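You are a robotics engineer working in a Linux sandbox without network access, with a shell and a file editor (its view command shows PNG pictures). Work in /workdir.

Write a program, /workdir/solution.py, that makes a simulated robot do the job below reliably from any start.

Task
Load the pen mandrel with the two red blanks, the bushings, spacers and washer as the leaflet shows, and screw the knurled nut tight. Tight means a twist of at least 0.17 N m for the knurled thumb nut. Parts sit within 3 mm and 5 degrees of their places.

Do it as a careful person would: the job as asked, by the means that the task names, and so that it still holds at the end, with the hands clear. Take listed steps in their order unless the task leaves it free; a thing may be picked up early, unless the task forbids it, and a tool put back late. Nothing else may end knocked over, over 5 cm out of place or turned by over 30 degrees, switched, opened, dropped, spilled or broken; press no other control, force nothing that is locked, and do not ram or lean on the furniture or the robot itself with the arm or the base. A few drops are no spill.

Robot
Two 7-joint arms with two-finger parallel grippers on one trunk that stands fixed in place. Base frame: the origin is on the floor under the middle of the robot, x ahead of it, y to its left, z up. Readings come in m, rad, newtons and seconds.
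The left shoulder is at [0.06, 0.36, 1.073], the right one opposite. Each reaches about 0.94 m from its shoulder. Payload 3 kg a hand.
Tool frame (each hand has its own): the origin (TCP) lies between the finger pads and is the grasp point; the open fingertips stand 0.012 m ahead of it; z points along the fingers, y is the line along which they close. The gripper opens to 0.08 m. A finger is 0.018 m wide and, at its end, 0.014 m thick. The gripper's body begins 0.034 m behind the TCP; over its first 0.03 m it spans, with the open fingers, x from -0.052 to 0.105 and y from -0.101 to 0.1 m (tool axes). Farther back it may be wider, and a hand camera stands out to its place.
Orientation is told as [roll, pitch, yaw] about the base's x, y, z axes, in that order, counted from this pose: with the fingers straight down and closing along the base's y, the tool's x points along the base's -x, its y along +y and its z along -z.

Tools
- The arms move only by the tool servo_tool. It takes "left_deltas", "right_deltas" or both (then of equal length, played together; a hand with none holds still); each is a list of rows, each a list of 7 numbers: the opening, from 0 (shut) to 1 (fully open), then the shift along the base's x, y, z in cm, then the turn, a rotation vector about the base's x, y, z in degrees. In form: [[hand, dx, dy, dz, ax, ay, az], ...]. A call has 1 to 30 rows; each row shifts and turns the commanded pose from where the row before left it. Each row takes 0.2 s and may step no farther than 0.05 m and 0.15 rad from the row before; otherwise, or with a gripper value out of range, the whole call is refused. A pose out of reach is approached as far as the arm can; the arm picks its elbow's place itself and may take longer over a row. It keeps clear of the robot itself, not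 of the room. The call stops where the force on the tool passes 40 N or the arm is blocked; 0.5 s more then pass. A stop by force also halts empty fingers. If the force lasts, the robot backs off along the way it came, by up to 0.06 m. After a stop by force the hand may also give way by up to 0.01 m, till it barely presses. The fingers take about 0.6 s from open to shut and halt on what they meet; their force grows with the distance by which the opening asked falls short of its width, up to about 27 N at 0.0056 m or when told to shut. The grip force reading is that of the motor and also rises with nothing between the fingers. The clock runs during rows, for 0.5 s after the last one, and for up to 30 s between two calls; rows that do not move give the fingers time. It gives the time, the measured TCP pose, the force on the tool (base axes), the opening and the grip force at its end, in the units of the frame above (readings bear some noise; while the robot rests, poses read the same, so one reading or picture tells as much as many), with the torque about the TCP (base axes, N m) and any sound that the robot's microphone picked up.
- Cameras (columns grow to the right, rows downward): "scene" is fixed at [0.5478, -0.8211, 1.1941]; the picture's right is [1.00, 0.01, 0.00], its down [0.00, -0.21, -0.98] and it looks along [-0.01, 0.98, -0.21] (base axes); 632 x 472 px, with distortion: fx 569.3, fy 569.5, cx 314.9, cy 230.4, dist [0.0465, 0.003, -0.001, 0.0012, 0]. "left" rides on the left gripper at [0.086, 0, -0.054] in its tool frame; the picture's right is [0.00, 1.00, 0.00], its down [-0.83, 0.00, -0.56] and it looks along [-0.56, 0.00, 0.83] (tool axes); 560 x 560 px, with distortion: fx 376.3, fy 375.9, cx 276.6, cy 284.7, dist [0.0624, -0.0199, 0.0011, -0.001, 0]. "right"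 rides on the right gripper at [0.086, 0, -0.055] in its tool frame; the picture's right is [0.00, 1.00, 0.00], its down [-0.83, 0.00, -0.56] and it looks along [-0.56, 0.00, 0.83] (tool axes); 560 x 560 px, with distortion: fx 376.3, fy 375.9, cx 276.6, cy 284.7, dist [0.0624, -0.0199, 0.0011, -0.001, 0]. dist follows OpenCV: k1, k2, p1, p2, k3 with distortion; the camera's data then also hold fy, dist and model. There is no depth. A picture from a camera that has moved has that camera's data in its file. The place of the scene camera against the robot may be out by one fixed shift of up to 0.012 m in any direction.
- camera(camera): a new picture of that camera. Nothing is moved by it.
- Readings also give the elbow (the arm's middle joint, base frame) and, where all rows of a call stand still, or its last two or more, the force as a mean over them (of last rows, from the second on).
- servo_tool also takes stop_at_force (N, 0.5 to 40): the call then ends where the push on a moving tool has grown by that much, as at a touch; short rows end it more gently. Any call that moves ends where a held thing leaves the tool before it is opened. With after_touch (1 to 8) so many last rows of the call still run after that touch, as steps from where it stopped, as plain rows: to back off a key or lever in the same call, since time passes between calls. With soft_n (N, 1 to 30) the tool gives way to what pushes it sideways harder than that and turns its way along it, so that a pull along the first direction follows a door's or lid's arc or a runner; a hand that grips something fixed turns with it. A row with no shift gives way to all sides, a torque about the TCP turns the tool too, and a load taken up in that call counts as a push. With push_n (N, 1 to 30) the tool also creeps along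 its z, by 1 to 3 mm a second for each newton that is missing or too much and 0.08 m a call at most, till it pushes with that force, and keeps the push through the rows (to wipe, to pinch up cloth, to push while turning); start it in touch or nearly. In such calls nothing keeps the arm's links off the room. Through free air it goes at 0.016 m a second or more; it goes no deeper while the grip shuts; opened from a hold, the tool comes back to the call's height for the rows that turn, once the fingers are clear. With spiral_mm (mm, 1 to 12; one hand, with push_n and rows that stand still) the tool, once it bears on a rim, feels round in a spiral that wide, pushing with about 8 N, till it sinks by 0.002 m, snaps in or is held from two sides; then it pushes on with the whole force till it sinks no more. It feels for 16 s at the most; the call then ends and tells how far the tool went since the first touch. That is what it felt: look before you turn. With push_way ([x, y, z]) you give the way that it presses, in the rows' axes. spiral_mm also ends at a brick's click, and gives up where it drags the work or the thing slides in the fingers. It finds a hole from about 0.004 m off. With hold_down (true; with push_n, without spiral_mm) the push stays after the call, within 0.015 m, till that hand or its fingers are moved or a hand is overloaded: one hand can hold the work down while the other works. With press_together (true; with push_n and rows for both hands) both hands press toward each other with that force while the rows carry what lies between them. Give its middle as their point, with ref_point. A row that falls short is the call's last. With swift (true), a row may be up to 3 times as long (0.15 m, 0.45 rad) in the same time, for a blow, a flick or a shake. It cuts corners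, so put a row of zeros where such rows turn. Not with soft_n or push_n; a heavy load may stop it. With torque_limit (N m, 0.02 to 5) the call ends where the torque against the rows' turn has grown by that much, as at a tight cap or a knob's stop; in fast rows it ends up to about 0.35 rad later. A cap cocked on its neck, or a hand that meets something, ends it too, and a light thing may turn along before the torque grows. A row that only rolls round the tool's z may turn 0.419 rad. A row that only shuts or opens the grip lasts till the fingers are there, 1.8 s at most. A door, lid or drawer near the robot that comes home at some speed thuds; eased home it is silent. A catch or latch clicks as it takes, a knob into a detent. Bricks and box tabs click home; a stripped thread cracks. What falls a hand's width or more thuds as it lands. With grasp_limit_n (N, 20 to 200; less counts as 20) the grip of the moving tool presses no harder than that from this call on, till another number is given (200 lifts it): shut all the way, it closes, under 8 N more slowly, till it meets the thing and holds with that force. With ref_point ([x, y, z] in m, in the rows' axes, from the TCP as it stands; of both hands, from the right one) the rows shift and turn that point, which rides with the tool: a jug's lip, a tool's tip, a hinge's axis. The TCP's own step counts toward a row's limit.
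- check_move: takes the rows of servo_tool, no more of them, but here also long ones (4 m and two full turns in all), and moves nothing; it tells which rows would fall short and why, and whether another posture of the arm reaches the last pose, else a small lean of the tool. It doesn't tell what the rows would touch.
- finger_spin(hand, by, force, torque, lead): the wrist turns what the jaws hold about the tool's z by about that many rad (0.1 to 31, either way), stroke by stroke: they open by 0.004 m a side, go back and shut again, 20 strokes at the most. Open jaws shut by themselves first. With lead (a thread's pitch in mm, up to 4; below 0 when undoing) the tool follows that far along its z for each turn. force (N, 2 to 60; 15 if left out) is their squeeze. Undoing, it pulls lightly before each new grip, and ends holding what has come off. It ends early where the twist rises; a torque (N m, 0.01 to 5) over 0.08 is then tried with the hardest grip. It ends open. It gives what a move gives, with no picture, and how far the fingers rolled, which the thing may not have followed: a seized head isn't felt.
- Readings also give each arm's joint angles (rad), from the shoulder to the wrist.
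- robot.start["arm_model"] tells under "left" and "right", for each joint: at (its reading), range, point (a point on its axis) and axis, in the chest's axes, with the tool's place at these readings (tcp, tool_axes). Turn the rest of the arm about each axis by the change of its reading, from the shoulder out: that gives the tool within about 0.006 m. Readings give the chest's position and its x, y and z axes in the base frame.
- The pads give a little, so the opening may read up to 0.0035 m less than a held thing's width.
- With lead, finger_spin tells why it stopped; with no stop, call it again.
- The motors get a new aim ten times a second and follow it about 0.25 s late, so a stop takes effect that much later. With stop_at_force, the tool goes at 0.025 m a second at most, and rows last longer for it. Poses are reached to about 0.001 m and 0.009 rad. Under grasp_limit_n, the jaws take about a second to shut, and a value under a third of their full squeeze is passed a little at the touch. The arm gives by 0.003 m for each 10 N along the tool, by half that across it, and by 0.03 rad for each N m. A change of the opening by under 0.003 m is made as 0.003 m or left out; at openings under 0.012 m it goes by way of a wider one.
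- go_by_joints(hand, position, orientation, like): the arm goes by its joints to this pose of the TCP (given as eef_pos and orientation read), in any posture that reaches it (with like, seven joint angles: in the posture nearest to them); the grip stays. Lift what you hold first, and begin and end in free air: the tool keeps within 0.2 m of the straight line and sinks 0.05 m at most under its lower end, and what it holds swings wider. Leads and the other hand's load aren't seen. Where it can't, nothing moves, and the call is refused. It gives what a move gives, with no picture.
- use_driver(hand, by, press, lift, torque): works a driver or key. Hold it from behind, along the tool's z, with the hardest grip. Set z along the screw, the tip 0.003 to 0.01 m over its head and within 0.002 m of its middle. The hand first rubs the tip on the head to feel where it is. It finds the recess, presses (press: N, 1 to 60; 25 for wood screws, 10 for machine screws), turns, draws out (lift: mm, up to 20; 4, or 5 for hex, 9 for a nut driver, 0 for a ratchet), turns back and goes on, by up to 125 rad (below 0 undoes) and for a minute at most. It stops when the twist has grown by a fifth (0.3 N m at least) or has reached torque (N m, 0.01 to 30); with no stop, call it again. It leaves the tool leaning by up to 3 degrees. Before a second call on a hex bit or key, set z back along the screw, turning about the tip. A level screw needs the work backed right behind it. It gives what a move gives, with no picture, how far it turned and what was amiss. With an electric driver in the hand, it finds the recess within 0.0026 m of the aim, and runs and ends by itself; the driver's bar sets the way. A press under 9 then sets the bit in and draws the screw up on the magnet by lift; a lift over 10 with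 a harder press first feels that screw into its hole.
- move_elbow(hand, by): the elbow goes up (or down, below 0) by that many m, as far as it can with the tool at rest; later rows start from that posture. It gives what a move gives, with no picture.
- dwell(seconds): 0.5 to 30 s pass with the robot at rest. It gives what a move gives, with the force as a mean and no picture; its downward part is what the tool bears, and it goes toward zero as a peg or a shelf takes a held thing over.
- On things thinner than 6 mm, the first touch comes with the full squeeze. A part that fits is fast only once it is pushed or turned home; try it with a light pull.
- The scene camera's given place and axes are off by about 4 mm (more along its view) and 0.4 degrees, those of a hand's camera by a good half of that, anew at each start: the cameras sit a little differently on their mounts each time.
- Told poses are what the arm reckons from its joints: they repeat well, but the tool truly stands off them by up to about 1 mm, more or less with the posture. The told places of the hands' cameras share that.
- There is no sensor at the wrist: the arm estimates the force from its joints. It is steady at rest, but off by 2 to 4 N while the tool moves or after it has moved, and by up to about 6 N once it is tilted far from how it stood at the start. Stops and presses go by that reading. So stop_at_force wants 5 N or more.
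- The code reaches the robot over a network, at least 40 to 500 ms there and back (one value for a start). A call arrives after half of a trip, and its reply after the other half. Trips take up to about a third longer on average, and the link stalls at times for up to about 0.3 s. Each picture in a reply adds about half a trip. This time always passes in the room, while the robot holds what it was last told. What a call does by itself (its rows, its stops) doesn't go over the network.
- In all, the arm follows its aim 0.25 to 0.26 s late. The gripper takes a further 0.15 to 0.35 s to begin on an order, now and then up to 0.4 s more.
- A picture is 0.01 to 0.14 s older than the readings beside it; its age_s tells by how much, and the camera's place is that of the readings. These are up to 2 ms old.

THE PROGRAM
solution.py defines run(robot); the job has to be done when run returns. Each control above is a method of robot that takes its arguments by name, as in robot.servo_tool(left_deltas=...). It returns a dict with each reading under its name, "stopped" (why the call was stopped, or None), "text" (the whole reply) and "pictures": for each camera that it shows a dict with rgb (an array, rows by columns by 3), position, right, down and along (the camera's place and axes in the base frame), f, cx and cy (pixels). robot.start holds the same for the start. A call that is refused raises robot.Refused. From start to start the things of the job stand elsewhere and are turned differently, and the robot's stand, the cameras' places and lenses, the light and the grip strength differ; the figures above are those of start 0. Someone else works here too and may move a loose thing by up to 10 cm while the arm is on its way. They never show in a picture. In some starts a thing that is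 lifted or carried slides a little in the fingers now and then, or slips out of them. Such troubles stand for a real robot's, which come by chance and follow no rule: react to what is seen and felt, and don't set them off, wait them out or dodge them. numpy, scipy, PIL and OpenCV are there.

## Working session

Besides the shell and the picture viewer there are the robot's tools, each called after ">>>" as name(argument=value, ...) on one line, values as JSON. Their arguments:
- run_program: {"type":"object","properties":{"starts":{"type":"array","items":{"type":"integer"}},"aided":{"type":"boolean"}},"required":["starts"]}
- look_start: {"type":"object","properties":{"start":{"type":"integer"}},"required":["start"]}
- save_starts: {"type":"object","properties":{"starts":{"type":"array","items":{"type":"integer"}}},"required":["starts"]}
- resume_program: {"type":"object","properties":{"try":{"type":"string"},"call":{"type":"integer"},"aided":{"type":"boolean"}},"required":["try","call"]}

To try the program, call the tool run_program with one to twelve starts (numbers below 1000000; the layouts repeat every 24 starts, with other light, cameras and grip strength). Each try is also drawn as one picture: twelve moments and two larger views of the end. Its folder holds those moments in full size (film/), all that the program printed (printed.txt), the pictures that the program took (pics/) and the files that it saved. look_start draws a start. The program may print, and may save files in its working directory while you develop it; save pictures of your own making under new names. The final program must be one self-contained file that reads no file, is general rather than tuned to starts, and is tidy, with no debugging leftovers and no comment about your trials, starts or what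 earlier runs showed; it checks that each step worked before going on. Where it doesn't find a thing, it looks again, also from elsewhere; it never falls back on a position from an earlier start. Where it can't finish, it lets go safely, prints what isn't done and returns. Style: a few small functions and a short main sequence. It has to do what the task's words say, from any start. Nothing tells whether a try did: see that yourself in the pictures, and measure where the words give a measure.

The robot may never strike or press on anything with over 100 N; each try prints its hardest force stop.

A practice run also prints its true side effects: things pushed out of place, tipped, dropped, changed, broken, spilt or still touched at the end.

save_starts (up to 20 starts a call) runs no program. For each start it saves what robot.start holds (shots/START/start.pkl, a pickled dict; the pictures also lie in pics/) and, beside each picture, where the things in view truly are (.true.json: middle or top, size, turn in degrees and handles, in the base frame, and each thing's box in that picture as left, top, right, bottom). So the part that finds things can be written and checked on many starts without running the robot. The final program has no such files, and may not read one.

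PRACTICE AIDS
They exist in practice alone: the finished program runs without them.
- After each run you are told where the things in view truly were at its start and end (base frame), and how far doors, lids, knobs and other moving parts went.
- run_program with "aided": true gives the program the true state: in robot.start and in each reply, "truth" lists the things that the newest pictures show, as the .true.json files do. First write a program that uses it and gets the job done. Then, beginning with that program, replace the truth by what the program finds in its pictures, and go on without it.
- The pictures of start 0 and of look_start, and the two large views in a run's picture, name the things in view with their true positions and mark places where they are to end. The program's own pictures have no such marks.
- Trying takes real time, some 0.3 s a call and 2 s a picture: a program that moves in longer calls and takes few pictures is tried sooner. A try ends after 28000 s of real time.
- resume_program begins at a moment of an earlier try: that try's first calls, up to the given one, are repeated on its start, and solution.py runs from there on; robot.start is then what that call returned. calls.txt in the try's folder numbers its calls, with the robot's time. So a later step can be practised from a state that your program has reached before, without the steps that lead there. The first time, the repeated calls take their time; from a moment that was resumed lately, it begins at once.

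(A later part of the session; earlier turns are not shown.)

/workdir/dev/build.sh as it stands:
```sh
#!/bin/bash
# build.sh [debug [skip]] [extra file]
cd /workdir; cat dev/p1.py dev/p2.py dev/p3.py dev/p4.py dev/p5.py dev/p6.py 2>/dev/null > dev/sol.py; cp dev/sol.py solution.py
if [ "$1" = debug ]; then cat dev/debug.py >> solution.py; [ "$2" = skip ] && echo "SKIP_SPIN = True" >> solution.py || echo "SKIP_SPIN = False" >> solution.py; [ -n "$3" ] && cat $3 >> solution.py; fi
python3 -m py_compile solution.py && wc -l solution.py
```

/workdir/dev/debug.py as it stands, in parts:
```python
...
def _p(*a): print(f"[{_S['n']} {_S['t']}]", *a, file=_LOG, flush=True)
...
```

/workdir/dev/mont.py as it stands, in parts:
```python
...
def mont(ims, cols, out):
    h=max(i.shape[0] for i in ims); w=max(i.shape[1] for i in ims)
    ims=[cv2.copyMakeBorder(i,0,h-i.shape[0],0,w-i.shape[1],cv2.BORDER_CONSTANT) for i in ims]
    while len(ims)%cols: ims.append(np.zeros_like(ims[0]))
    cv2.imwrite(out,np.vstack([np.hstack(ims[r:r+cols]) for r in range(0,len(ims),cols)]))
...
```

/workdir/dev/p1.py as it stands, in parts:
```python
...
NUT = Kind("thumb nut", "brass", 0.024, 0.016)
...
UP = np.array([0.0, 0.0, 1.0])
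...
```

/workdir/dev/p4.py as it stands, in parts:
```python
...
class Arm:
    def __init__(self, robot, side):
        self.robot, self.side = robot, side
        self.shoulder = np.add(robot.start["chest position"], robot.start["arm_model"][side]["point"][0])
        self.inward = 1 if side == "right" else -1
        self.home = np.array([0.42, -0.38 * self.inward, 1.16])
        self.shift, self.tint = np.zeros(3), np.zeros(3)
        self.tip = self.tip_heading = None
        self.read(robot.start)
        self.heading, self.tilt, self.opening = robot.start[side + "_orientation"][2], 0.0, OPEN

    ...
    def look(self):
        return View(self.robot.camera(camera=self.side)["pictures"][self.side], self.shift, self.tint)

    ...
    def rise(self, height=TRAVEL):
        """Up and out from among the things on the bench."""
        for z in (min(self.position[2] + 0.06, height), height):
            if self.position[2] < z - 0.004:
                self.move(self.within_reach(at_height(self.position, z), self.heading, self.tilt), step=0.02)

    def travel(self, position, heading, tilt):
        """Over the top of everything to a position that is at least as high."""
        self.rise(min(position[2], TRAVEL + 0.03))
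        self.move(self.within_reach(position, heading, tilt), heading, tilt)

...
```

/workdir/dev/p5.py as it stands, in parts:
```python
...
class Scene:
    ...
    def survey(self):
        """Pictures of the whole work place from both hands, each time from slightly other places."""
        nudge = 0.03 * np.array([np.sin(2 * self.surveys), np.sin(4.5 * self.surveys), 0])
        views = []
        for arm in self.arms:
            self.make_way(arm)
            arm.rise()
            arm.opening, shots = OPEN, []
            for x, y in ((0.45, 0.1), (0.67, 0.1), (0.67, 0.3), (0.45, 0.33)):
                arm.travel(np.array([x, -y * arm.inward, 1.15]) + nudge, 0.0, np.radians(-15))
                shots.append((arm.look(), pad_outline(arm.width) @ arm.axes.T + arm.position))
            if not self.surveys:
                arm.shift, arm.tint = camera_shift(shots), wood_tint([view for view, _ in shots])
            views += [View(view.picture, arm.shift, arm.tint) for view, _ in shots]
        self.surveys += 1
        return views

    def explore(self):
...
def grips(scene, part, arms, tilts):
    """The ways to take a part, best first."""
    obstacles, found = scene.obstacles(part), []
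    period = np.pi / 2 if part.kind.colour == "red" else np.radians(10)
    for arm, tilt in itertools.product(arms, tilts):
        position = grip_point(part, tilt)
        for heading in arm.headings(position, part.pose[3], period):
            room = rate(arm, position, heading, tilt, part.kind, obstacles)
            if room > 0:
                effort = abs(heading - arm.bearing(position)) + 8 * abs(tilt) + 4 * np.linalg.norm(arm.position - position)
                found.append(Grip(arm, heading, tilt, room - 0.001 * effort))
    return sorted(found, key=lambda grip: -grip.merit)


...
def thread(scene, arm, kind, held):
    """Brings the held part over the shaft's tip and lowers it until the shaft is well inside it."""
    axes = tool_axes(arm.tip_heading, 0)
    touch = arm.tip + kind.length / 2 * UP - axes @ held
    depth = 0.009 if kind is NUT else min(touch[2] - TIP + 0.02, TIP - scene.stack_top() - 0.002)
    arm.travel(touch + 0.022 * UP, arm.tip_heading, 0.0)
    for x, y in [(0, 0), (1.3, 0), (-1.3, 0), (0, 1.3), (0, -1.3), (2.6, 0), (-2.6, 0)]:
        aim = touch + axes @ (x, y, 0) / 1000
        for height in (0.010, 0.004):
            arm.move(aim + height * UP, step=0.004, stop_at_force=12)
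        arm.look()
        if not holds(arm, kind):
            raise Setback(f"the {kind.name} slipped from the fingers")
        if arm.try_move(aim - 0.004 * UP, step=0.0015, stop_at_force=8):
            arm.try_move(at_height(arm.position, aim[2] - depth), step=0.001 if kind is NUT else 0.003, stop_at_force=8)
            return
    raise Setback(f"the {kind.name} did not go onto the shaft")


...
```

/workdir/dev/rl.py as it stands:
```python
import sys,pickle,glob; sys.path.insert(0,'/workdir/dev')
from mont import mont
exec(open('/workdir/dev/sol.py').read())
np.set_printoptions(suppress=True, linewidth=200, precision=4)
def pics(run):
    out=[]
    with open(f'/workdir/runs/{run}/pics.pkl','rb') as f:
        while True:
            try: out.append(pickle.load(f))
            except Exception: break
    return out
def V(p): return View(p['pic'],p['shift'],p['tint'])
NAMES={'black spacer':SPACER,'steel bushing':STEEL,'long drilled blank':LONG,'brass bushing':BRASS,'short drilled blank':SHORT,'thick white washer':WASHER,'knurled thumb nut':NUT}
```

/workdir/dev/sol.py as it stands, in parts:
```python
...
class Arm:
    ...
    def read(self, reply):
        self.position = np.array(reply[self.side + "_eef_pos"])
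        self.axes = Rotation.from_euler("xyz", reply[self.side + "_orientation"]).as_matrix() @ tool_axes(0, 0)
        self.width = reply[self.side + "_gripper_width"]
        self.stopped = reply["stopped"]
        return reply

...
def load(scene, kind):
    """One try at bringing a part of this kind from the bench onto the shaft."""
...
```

```bash
cd /workdir && cat dev/mont.py && python3 - <<'EOF'
exec(open('dev/rl.py').read())
P=pics('008_start0')
ims=[cv2.resize(V(P[i]).rgb[150:510,100:460],(320,320))[...,::-1] for i in (15,30,32,33,37,39,40,44,46,47,85,86,90,92,93,54)]
mont(ims,4,'tmp/a.png')
EOF
```

```text
import sys, cv2, numpy as np
def mont(ims, cols, out):
    h=max(i.shape[0] for i in ims); w=max(i.shape[1] for i in ims)
    ims=[cv2.copyMakeBorder(i,0,h-i.shape[0],0,w-i.shape[1],cv2.BORDER_CONSTANT) for i in ims]
    while len(ims)%cols: ims.append(np.zeros_like(ims[0]))
    cv2.imwrite(out,np.vstack([np.hstack(ims[r:r+cols]) for r in range(0,len(ims),cols)]))
if __name__=='__main__':
    out,cols,sc=sys.argv[1],int(sys.argv[2]),float(sys.argv[3])
    mont([cv2.resize(cv2.imread(f),None,fx=sc,fy=sc,interpolation=cv2.INTER_AREA if sc<1 else cv2.INTER_CUBIC) for f in sys.argv[4:]],cols,out)
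```

View /workdir/tmp/a.png

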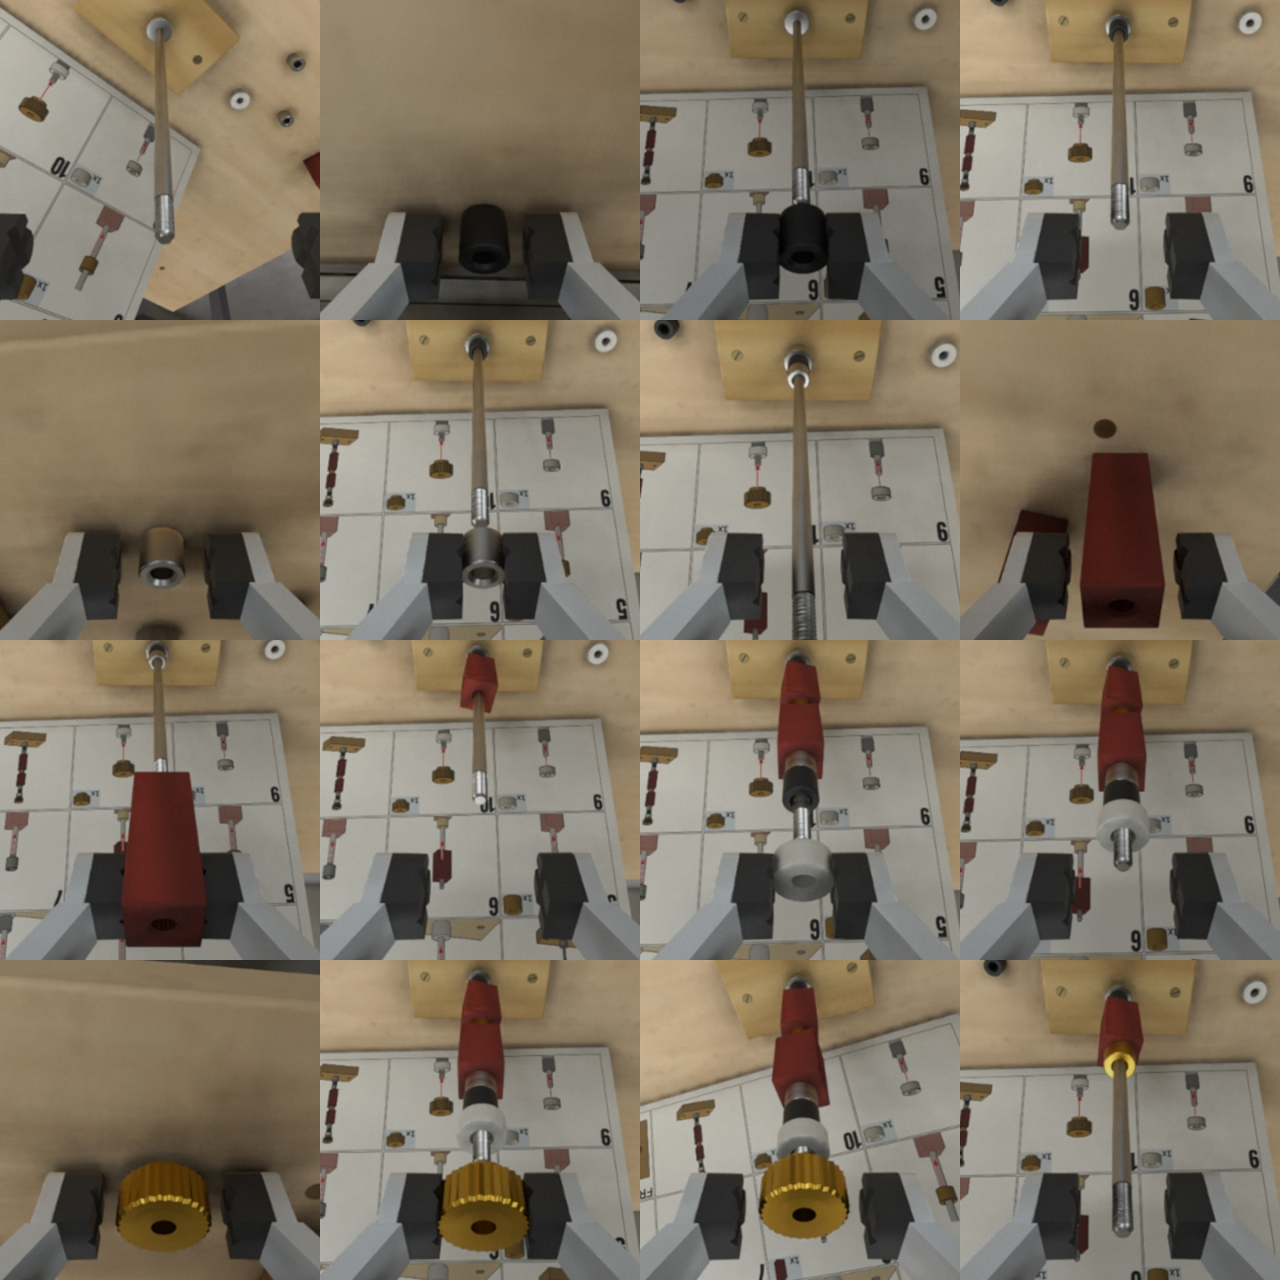

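```bash
cd /workdir && python3 - <<'EOF'
exec(open('dev/rl.py').read())
R=pickle.load(open('tmp/fixed.pkl','rb'))
for i in range(12):
    sh,p,lf=R[i]; n=np.array([np.cos(lf[3]),np.sin(lf[3])]); s=pickle.load(open(f'shots/{i}/start.pkl','rb'))
    print(i,p,round(np.degrees(lf[3])),[round(float((np.array(q[:2])-lf[:2])@n),2) for q in ((0.67,0.3),(0.67,-0.3),(0.42,.38),(0.28,0.54),(0.28,-0.54),s['left_eef_pos'],s['right_eef_pos'])], s['left_eef_pos'], s['right_eef_pos'])
print(s['arm_model']['right'])
EOF
python3 dev/mont.py tmp/a.png 4 0.5 shots/{0,1,2,3,4,5,6,7,8,9,10,11}/pics/000_scene.png
```

```text
0 [0.6   0.036] 47 [0.17, -0.27, 0.05, 0.08, -0.72, 0.03, -0.3] [0.4773, 0.2985, 1.2583] [0.5459, -0.2192, 1.2132]
1 [0.532 0.108] 40 [0.14, -0.24, 0.0, -0.0, -0.7, 0.11, -0.22] [0.61, 0.3161, 1.2689] [0.6091, -0.184, 1.2602]
2 [0.602 0.036] 48 [0.17, -0.28, 0.06, 0.09, -0.71, 0.04, -0.31] [0.6064, 0.1866, 1.2417] [0.5929, -0.2797, 1.2471]
3 [0.75 0.1 ] 3 [-0.13, -0.16, -0.38, -0.51, -0.57, -0.23, -0.29] [0.5725, 0.3125, 1.2938] [0.5395, -0.2309, 1.2343]
4 [0.67  0.036] 45 [0.12, -0.3, 0.0, 0.02, -0.75, 0.07, -0.28] [0.5911, 0.3015, 1.264] [0.6165, -0.2171, 1.2687]
5 [0.566 0.072] 49 [0.17, -0.28, 0.06, 0.09, -0.72, 0.04, -0.28] [0.5659, 0.2204, 1.2917] [0.526, -0.1649, 1.2622]
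6 [0.636 0.002] 44 [0.16, -0.26, 0.03, 0.04, -0.71, -0.01, -0.36] [0.5246, 0.2091, 1.233] [0.5523, -0.3172, 1.2704]
7 [0.53  0.108] 47 [0.18, -0.25, 0.07, 0.09, -0.69, 0.05, -0.18] [0.482, 0.297, 1.2184] [0.5735, -0.1031, 1.2177]
8 [0.636 0.072] 41 [0.11, -0.29, -0.03, -0.03, -0.74, -0.06, -0.3] [0.4985, 0.2501, 1.2579] [0.6085, -0.2447, 1.2392]
9 [0.532 0.034] 46 [0.2, -0.23, 0.08, 0.1, -0.67, 0.14, -0.28] [0.6146, 0.2749, 1.2084] [0.4563, -0.1653, 1.2952]
10 [ 0.564 -0.07 ] 44 [0.25, -0.16, 0.13, 0.14, -0.61, -0.04, -0.36] [0.4784, 0.0811, 1.2928] [0.4563, -0.3686, 1.2833]
11 [0.706 0.068] 40 [0.06, -0.33, -0.08, -0.08, -0.78, 0.03, -0.34] [0.5663, 0.3702, 1.3029] [0.5566, -0.18, 1.2239]
{'at': [0.23789, -0.10524, 0.10332, 1.79856, 0.011, 1.44758, 0.33929], 'range': [[-2.86234, 2.86234], [-1.72788, 1.72788], [-2.86234, 2.86234], [0.10472, 3.03687], [-2.86234, 2.86234], [-0.57596, 3.12414], [-3.64774, 2.07694]], 'point': [[0.06, -0.36, 0.0], [0.06, -0.36, 0.0], [0.0277, -0.3678, 0.3142], [0.105, -0.3403, 0.3229], [0.4737, -0.2093, 0.3576], [0.4737, -0.2093, 0.3576], [0.5567, -0.18, 0.2507]], 'axis': [[0.0, 0.0, 1.0], [-0.2356, 0.9718, 0.0], [-0.1021, -0.0248, 0.9945], [-0.334, 0.9425, -0.0108], [0.9359, 0.3302, -0.1227], [-0.3327, 0.943, 0.0], [0.0002, 0.0001, -1.0]], 'slides': [False, False, False, False, False, False, False], 'tcp': [0.5567, -0.18, 0.1507], 'tool_axes': [[-1.0, 0.0, -0.0002], [0.0, 1.0, 0.0001], [0.0002, 0.0001, -1.0]]}
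```

View /workdir/tmp/a.png

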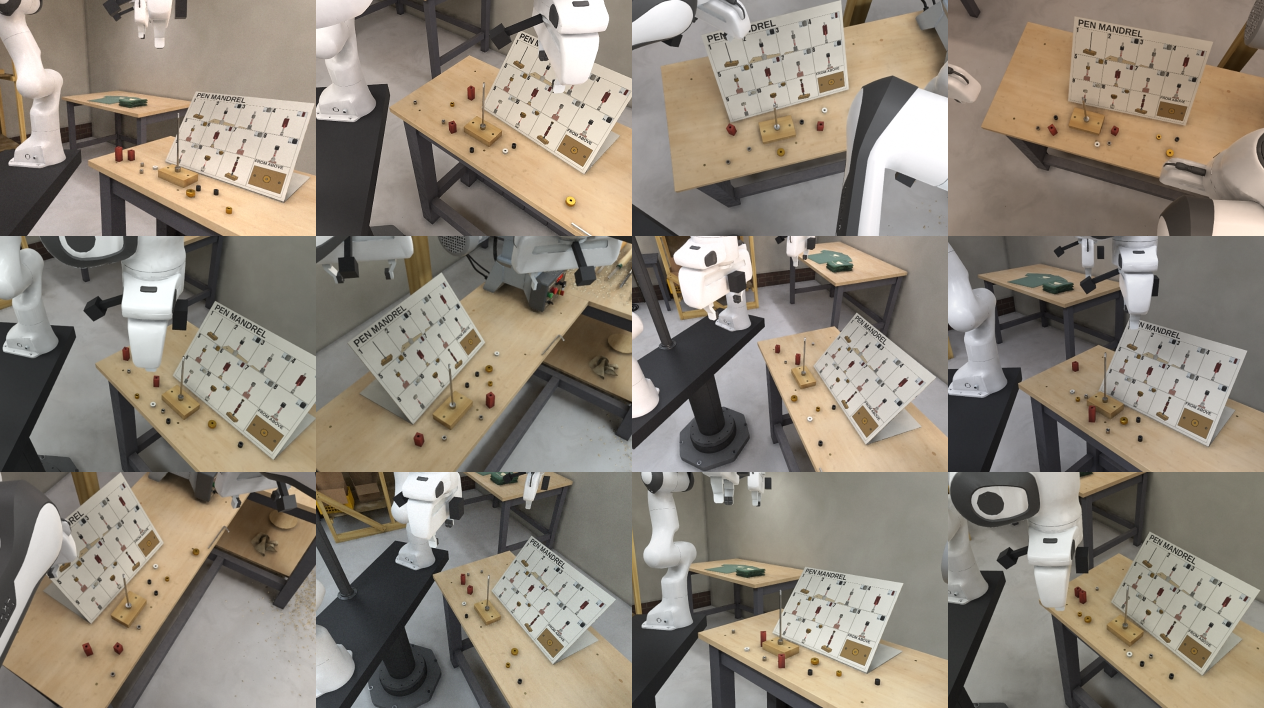

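```bash
cd /workdir && python3 - <<'EOF'
import re
s=open('dev/p4.py').read()
s=s.replace("self.home = np.array([0.42, -0.38 * self.inward, 1.16])","self.home = np.array([0.36, -0.62 * self.inward, 1.16])")
open('dev/p4.py','w').write(s)
s=open('dev/p5.py').read()
s=s.replace("""    arm.travel(touch + 0.022 * UP, arm.tip_heading, 0.0)
""","""    arm.rise()
    arm.look()
    arm.travel(touch + 0.022 * UP, arm.tip_heading, 0.0)
    arm.look()
""")
s=s.replace("step=0.0015, stop_at_force=8):","step=0.0015, stop_at_force=12):").replace("else 0.003, stop_at_force=8)","else 0.003, stop_at_force=8 if kind is NUT else 20)")
s=s.replace("4 * np.linalg.norm(arm.position - position)","4 * np.linalg.norm(arm.position - position) + 10 * max(0, position[1] * arm.inward - 0.1)")
open('dev/p5.py','w').write(s)
s=open('dev/debug.py').read()
s=s.replace("""    return v
Arm.look""","""    for t in _S['truth'] or []:
        d = (np.array(t['centre']) - self.position) @ self.axes
        if np.linalg.norm(d) < 0.04 and self.opening == 0: _p('   TRUE held', t['name'], (d * 1000).round(1), 'tilt', t['tilt'], 'w', self.width)
    return v
Arm.look""")
open('dev/debug.py','w').write(s)
EOF
dev/build.sh debug skip
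```

```text
929 solution.py
```

>>> run_program(starts=[1,3,5,6,7,8,9,10], aided=true)

```text
start 1: the program ran to its end; ended at 956 s after 486 calls; force stops 0; side effects: none; picture: runs/009_start1/film.png
truly, at the start (base frame, m): black spacer middle [0.487, 0.032, 0.807], turned 89.0 degrees; steel bushing middle [0.4, 0.169, 0.806], turned -15.0 degrees; long drilled blank middle [0.507, 0.294, 0.826], turned -46.0 degrees; brass bushing middle [0.434, 0.259, 0.806], turned -65.0 degrees; short drilled blank middle [0.431, 0.128, 0.819], turned -159.0 degrees; steel bushing middle [0.298, 0.283, 0.806], turned 149.0 degrees; black spacer middle [0.624, 0.037, 0.807], turned -80.0 degrees; thick white washer middle [0.592, 0.019, 0.804], turned 22.0 degrees; knurled thumb nut middle [0.739, -0.178, 0.808], turned 135.0 degrees
truly, at the end (base frame, m): black spacer middle [0.53, 0.106, 0.847], turned 136.0 degrees; steel bushing middle [0.531, 0.106, 0.86], turned -33.0 degrees; long drilled blank middle [0.53, 0.106, 0.892], turned -43.0 degrees; brass bushing middle [0.53, 0.106, 0.924], turned -80.0 degrees; short drilled blank middle [0.53, 0.106, 0.949], turned 136.0 degrees; steel bushing middle [0.298, 0.283, 0.806], turned 149.0 degrees; black spacer middle [0.651, -0.002, 0.807], turned -79.0 degrees; thick white washer middle [0.592, 0.019, 0.804], turned 22.0 degrees; knurled thumb nut middle [0.53, 0.106, 1.017], turned 149.0 degrees
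truly, parts that move: start button slides from 0 (shut) to 4 (open) mm: -0 at the start, -0 to -0 on the way, -0 at the end; stop button slides from 0 (shut) to 4 (open) mm: -0 at the start, -0 to -0 on the way, -0 at the end; direction switch turns from 0 (shut) to 80 (open) degrees: 0 at the start, 0 to 0 on the way, 0 at the end; speed dial turns from 0 (shut) to 270 (open) degrees: 60 at the start, 60 to 60 on the way, 60 at the end; main switch turns from 0 (shut) to 90 (open) degrees: 90 at the start, 90 to 90 on the way, 90 at the end
the black spacer is no longer where it was
no steel bushing is to be seen
the left hand did not get to its aim: out of reach
the left hand did not get to its aim: out of reach
the right hand did not get to its aim: stopped in row 2 (right hand): the arm was blocked (forearm on something outside); the commanded pose is now the measured one
the right hand did not get to its aim: stopped in row 2 (right hand): the arm was blocked (forearm on something outside); the commanded pose is now the measured one
the right hand did not get to its aim: stopped in row 2 (right hand): the arm was blocked; the commanded pose is now the measured one
the right hand did not get to its aim: stopped in row 2 (right hand): the arm was blocked (forearm on something outside); the commanded pose is now the measured one
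the right hand did not get to its aim: stopped in row 2 (right hand): the arm was blocked (forearm on something outside); the commanded pose is now the measured one
the right hand did not get to its aim: stopped in row 2 (right hand): the arm was blocked (forearm on something outside); the commanded pose is now the measured one

start 3: the program ran to its end; ended at 603 s after 300 calls; force stops 0; side effects: none; picture: runs/009_start3/film.png
truly, at the start (base frame, m): black spacer middle [0.774, -0.212, 0.807], turned 30.0 degrees; steel bushing middle [0.682, 0.255, 0.806], turned 84.0 degrees; long drilled blank middle [0.685, 0.199, 0.826], turned 144.0 degrees; brass bushing middle [0.764, -0.151, 0.806], turned 68.0 degrees; short drilled blank middle [0.741, -0.003, 0.819], turned 75.0 degrees; steel bushing middle [0.697, 0.005, 0.806], turned 129.0 degrees; black spacer middle [0.736, 0.209, 0.807], turned 94.0 degrees; thick white washer middle [0.683, 0.043, 0.804], turned 136.0 degrees; knurled thumb nut middle [0.719, -0.198, 0.808], turned 90.0 degrees
truly, at the end (base frame, m): black spacer middle [0.75, 0.1, 0.987], turned 90.0 degrees; long drilled blank middle [0.75, 0.1, 0.892], turned 178.0 degrees; brass bushing middle [0.75, 0.1, 0.924], turned 138.0 degrees; short drilled blank middle [0.75, 0.1, 0.949], turned 0.0 degrees; steel bushing middle [0.75, 0.1, 0.974], turned -169.0 degrees; black spacer middle [0.75, 0.1, 0.847], turned -135.0 degrees; thick white washer middle [0.75, 0.1, 0.998], turned 136.0 degrees; knurled thumb nut middle [0.75, 0.1, 1.017], turned 105.0 degrees
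truly, parts that move: start button slides from 0 (shut) to 4 (open) mm: -0 at the start, -0 to -0 on the way, -0 at the end; stop button slides from 0 (shut) to 4 (open) mm: -0 at the start, -0 to -0 on the way, -0 at the end; direction switch turns from 0 (shut) to 80 (open) degrees: 0 at the start, 0 to 0 on the way, 0 at the end

start 5: the program ran to its end; ended at 672 s after 370 calls; force stops 0; side effects: mandrel spacer on the floor; picture: runs/009_start5/film.png
truly, at the start (base frame, m): black spacer middle [0.701, -0.026, 0.807], turned 24.0 degrees; steel bushing middle [0.528, -0.009, 0.806], turned 142.0 degrees; long drilled blank middle [0.573, -0.046, 0.826], turned 117.0 degrees; brass bushing middle [0.654, -0.062, 0.806], turned -130.0 degrees; short drilled blank middle [0.477, 0.176, 0.819], turned -30.0 degrees; steel bushing middle [0.477, 0.106, 0.806], turned -100.0 degrees; black spacer middle [0.659, 0.014, 0.807], turned -120.0 degrees; thick white washer middle [0.789, -0.113, 0.804], turned -4.0 degrees; knurled thumb nut middle [0.717, -0.07, 0.808], turned 54.0 degrees
truly, at the end (base frame, m): black spacer middle [0.566, 0.071, 0.847], turned -1.0 degrees; steel bushing middle [0.566, 0.071, 0.974], turned 147.0 degrees; long drilled blank middle [0.566, 0.071, 0.892], turned -179.0 degrees; brass bushing middle [0.566, 0.071, 0.924], turned -118.0 degrees; short drilled blank middle [0.566, 0.071, 0.949], turned -46.0 degrees; steel bushing middle [0.566, 0.071, 0.86], turned -46.0 degrees; black spacer middle [0.552, -0.234, 0.006], turned -123.0 degrees; thick white washer middle [0.566, 0.071, 0.984], turned 20.0 degrees; knurled thumb nut middle [0.566, 0.071, 1.017], turned -3.0 degrees
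truly, parts that move: start button slides from 0 (shut) to 4 (open) mm: -0 at the start, -0 to -0 on the way, -0 at the end; stop button slides from 0 (shut) to 4 (open) mm: -0 at the start, -0 to -0 on the way, -0 at the end; direction switch turns from 0 (shut) to 80 (open) degrees: 0 at the start, 0 to 0 on the way, 0 at the end; speed dial turns from 0 (shut) to 270 (open) degrees: 60 at the start, 60 to 60 on the way, 60 at the end
the right hand did not get to its aim: stopped in row 4 (right hand): the held thing left the tool; the commanded pose is now the measured one
the right hand did not get to its aim: stopped in row 2 (right hand): the held thing left the tool; the commanded pose is now the measured one
no black spacer is to be seen
the right hand did not get to its aim: stopped in row 5 (right hand): the held thing left the tool; the commanded pose is now the measured one

start 6: the program ran to its end; ended at 436 s after 255 calls; force stops 0; side effects: none; picture: runs/009_start6/film.png
truly, at the start (base frame, m): black spacer middle [0.806, -0.267, 0.807], turned -76.0 degrees; steel bushing middle [0.584, 0.26, 0.806], turned -174.0 degrees; long drilled blank middle [0.574, 0.087, 0.826], turned 10.0 degrees; brass bushing middle [0.751, -0.134, 0.806], turned -138.0 degrees; short drilled blank middle [0.448, 0.129, 0.819], turned -172.0 degrees; steel bushing middle [0.521, 0.066, 0.806], turned 43.0 degrees; black spacer middle [0.802, -0.102, 0.807], turned 40.0 degrees; thick white washer middle [0.74, -0.19, 0.804], turned 13.0 degrees; knurled thumb nut middle [0.65, -0.126, 0.808], turned -52.0 degrees
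truly, at the end (base frame, m): black spacer middle [0.636, 0.0, 0.847], turned -32.0 degrees; steel bushing middle [0.636, 0.0, 0.86], turned 148.0 degrees; long drilled blank middle [0.637, 0.0, 0.892], turned -46.0 degrees; brass bushing middle [0.636, 0.0, 0.924], turned -113.0 degrees; short drilled blank middle [0.637, 0.0, 0.949], turned -132.0 degrees; steel bushing middle [0.636, 0.0, 0.974], turned 48.0 degrees; black spacer middle [0.636, 0.0, 0.987], turned 53.0 degrees; thick white washer middle [0.636, 0.0, 0.998], turned 47.0 degrees; knurled thumb nut middle [0.636, 0.0, 1.017], turned -63.0 degrees
truly, parts that move: start button slides from 0 (shut) to 4 (open) mm: -0 at the start, -0 to -0 on the way, -0 at the end; stop button slides from 0 (shut) to 4 (open) mm: -0 at the start, -0 to -0 on the way, -0 at the end; direction switch turns from 0 (shut) to 80 (open) degrees: 0 at the start, 0 to 0 on the way, 0 at the end; main switch turns from 0 (shut) to 90 (open) degrees: 90 at the start, 90 to 90 on the way, 90 at the end

start 7: the program ran to its end; ended at 517 s after 301 calls; force stops 0; side effects: none; picture: runs/009_start7/film.png
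truly, at the start (base frame, m): black spacer middle [0.634, 0.031, 0.807], turned -104.0 degrees; steel bushing middle [0.532, -0.016, 0.806], turned 79.0 degrees; long drilled blank middle [0.485, 0.043, 0.826], turned -99.0 degrees; brass bushing middle [0.436, 0.15, 0.806], turned -31.0 degrees; short drilled blank middle [0.421, 0.359, 0.819], turned -143.0 degrees; steel bushing middle [0.465, 0.166, 0.806], turned 133.0 degrees; black spacer middle [0.626, -0.053, 0.807], turned -80.0 degrees; thick white washer middle [0.414, 0.198, 0.804], turned 96.0 degrees; knurled thumb nut middle [0.586, 0.025, 0.808], turned -129.0 degrees; mandrel leaflet middle [0.74, 0.134, 0.923], turned -43.0 degrees
truly, at the end (base frame, m): black spacer middle [0.53, 0.106, 0.987], turned -86.0 degrees; steel bushing middle [0.53, 0.106, 0.86], turned 47.0 degrees; long drilled blank middle [0.53, 0.106, 0.892], turned -135.0 degrees; brass bushing middle [0.53, 0.106, 0.924], turned 12.0 degrees; short drilled blank middle [0.53, 0.106, 0.949], turned 136.0 degrees; steel bushing middle [0.53, 0.106, 0.974], turned 109.0 degrees; black spacer middle [0.53, 0.106, 0.847], turned -65.0 degrees; thick white washer middle [0.53, 0.106, 0.998], turned 113.0 degrees; knurled thumb nut middle [0.53, 0.106, 1.017], turned -172.0 degrees
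truly, parts that move: start button slides from 0 (shut) to 4 (open) mm: -0 at the start, -0 to -0 on the way, -0 at the end; stop button slides from 0 (shut) to 4 (open) mm: -0 at the start, -0 to -0 on the way, -0 at the end; direction switch turns from 0 (shut) to 80 (open) degrees: 0 at the start, 0 to 0 on the way, 0 at the end; speed dial turns from 0 (shut) to 270 (open) degrees: 60 at the start, 60 to 60 on the way, 60 at the end
the black spacer is no longer where it was

start 8: the program ran to its end; ended at 517 s after 301 calls; force stops 0; side effects: none; picture: runs/009_start8/film.png
truly, at the start (base frame, m): black spacer middle [0.68, -0.031, 0.807], turned 18.0 degrees; steel bushing middle [0.566, 0.052, 0.806], turned 113.0 degrees; long drilled blank middle [0.521, 0.218, 0.826], turned -170.0 degrees; brass bushing middle [0.728, -0.084, 0.806], turned -149.0 degrees; short drilled blank middle [0.506, 0.128, 0.819], turned -139.0 degrees; steel bushing middle [0.435, 0.158, 0.806], turned -83.0 degrees; black spacer middle [0.73, -0.019, 0.807], turned -24.0 degrees; thick white washer middle [0.792, -0.056, 0.804], turned -158.0 degrees; knurled thumb nut middle [0.82, -0.219, 0.808], turned 53.0 degrees
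truly, at the end (base frame, m): black spacer middle [0.636, 0.071, 0.847], turned 79.0 degrees; steel bushing middle [0.636, 0.071, 0.974], turned 94.0 degrees; long drilled blank middle [0.636, 0.071, 0.892], turned 135.0 degrees; brass bushing middle [0.636, 0.071, 0.924], turned -124.0 degrees; short drilled blank middle [0.636, 0.071, 0.949], turned -138.0 degrees; steel bushing middle [0.636, 0.071, 0.86], turned 157.0 degrees; black spacer middle [0.636, 0.071, 0.987], turned -3.0 degrees; thick white washer middle [0.636, 0.071, 0.998], turned -133.0 degrees; knurled thumb nut middle [0.636, 0.071, 1.017], turned 70.0 degrees
truly, parts that move: direction switch turns from 0 (shut) to 80 (open) degrees: 0 at the start, 0 to 0 on the way, 0 at the end; start button slides from 0 (shut) to 4 (open) mm: -0 at the start, -0 to -0 on the way, -0 at the end; stop button slides from 0 (shut) to 4 (open) mm: -0 at the start, -0 to -0 on the way, -0 at the end; speed dial turns from 0 (shut) to 270 (open) degrees: 60 at the start, 60 to 60 on the way, 60 at the end; main switch turns from 0 (shut) to 90 (open) degrees: 90 at the start, 90 to 90 on the way, 90 at the end
the steel bushing is no longer where it was

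start 9: the program ran to its end; ended at 629 s after 381 calls; force stops 0; side effects: mandrel bushing on the floor; picture: runs/009_start9/film.png
truly, at the start (base frame, m): black spacer middle [0.715, -0.221, 0.807], turned -123.0 degrees; steel bushing middle [0.374, 0.248, 0.806], turned 47.0 degrees; long drilled blank middle [0.37, 0.186, 0.826], turned -79.0 degrees; brass bushing middle [0.666, -0.175, 0.806], turned 49.0 degrees; short drilled blank middle [0.423, 0.133, 0.819], turned 81.0 degrees; steel bushing middle [0.432, 0.29, 0.806], turned 42.0 degrees; black spacer middle [0.454, -0.009, 0.807], turned 81.0 degrees; thick white washer middle [0.421, 0.056, 0.804], turned 62.0 degrees; knurled thumb nut middle [0.678, -0.116, 0.808], turned 142.0 degrees; mandrel leaflet middle [0.742, 0.105, 0.923], turned -44.0 degrees
truly, at the end (base frame, m): black spacer middle [0.53, 0.035, 0.923], turned -86.0 degrees; steel bushing middle [0.53, 0.035, 0.91], turned 22.0 degrees; long drilled blank middle [0.573, 0.079, 0.81], turned -16.0 degrees; brass bushing middle [0.53, 0.035, 0.86], turned 103.0 degrees; short drilled blank middle [0.53, 0.035, 0.885], turned 46.0 degrees; black spacer middle [0.53, 0.035, 0.847], turned 99.0 degrees; thick white washer middle [0.53, 0.035, 0.934], turned 50.0 degrees; knurled thumb nut middle [0.53, 0.035, 1.017], turned 119.0 degrees
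truly, parts that move: start button slides from 0 (shut) to 4 (open) mm: -0 at the start, -0 to -0 on the way, -0 at the end; stop button slides from 0 (shut) to 4 (open) mm: -0 at the start, -0 to -0 on the way, -0 at the end; direction switch turns from 0 (shut) to 80 (open) degrees: 0 at the start, 0 to 0 on the way, 0 at the end; main switch turns from 0 (shut) to 90 (open) degrees: 90 at the start, 90 to 90 on the way, 90 at the end
the left hand did not get to its aim: stopped in row 7 (left hand): the held thing left the tool; the commanded pose is now the measured one
the left hand did not get to its aim: stopped in row 3 (left hand): the force on the tool changed by as much as was asked; the commanded pose now lies on the row's line, as far along as the tool got
no hand has room to take the long blank
no hand has room to take the long blank
the right hand did not get to its aim: stopped in row 5 (right hand): the held thing left the tool; the commanded pose is now the measured one

start 10: the program ran to its end; ended at 591 s after 301 calls; force stops 0; side effects: none; picture: runs/009_start10/film.png
truly, at the start (base frame, m): black spacer middle [0.655, -0.225, 0.807], turned -162.0 degrees; steel bushing middle [0.517, -0.14, 0.806], turned 135.0 degrees; long drilled blank middle [0.504, -0.027, 0.826], turned -85.0 degrees; brass bushing middle [0.738, -0.229, 0.806], turned 73.0 degrees; short drilled blank middle [0.572, -0.18, 0.819], turned -176.0 degrees; steel bushing middle [0.377, 0.09, 0.806], turned -101.0 degrees; black spacer middle [0.836, -0.273, 0.807], turned 53.0 degrees; thick white washer middle [0.451, -0.067, 0.804], turned 57.0 degrees; knurled thumb nut middle [0.675, -0.161, 0.808], turned -32.0 degrees
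truly, at the end (base frame, m): black spacer middle [0.566, -0.07, 0.847], turned -139.0 degrees; steel bushing middle [0.566, -0.071, 0.974], turned 146.0 degrees; long drilled blank middle [0.566, -0.071, 0.892], turned -47.0 degrees; brass bushing middle [0.566, -0.07, 0.924], turned 104.0 degrees; short drilled blank middle [0.566, -0.071, 0.949], turned 135.0 degrees; steel bushing middle [0.566, -0.07, 0.86], turned -94.0 degrees; black spacer middle [0.566, -0.071, 0.987], turned 56.0 degrees; thick white washer middle [0.566, -0.071, 0.998], turned 62.0 degrees; knurled thumb nut middle [0.573, 0.019, 0.808], turned -42.0 degrees
the right hand did not get to its aim: stopped in row 5 (right hand): the held thing left the tool; the commanded pose is now the measured one
```

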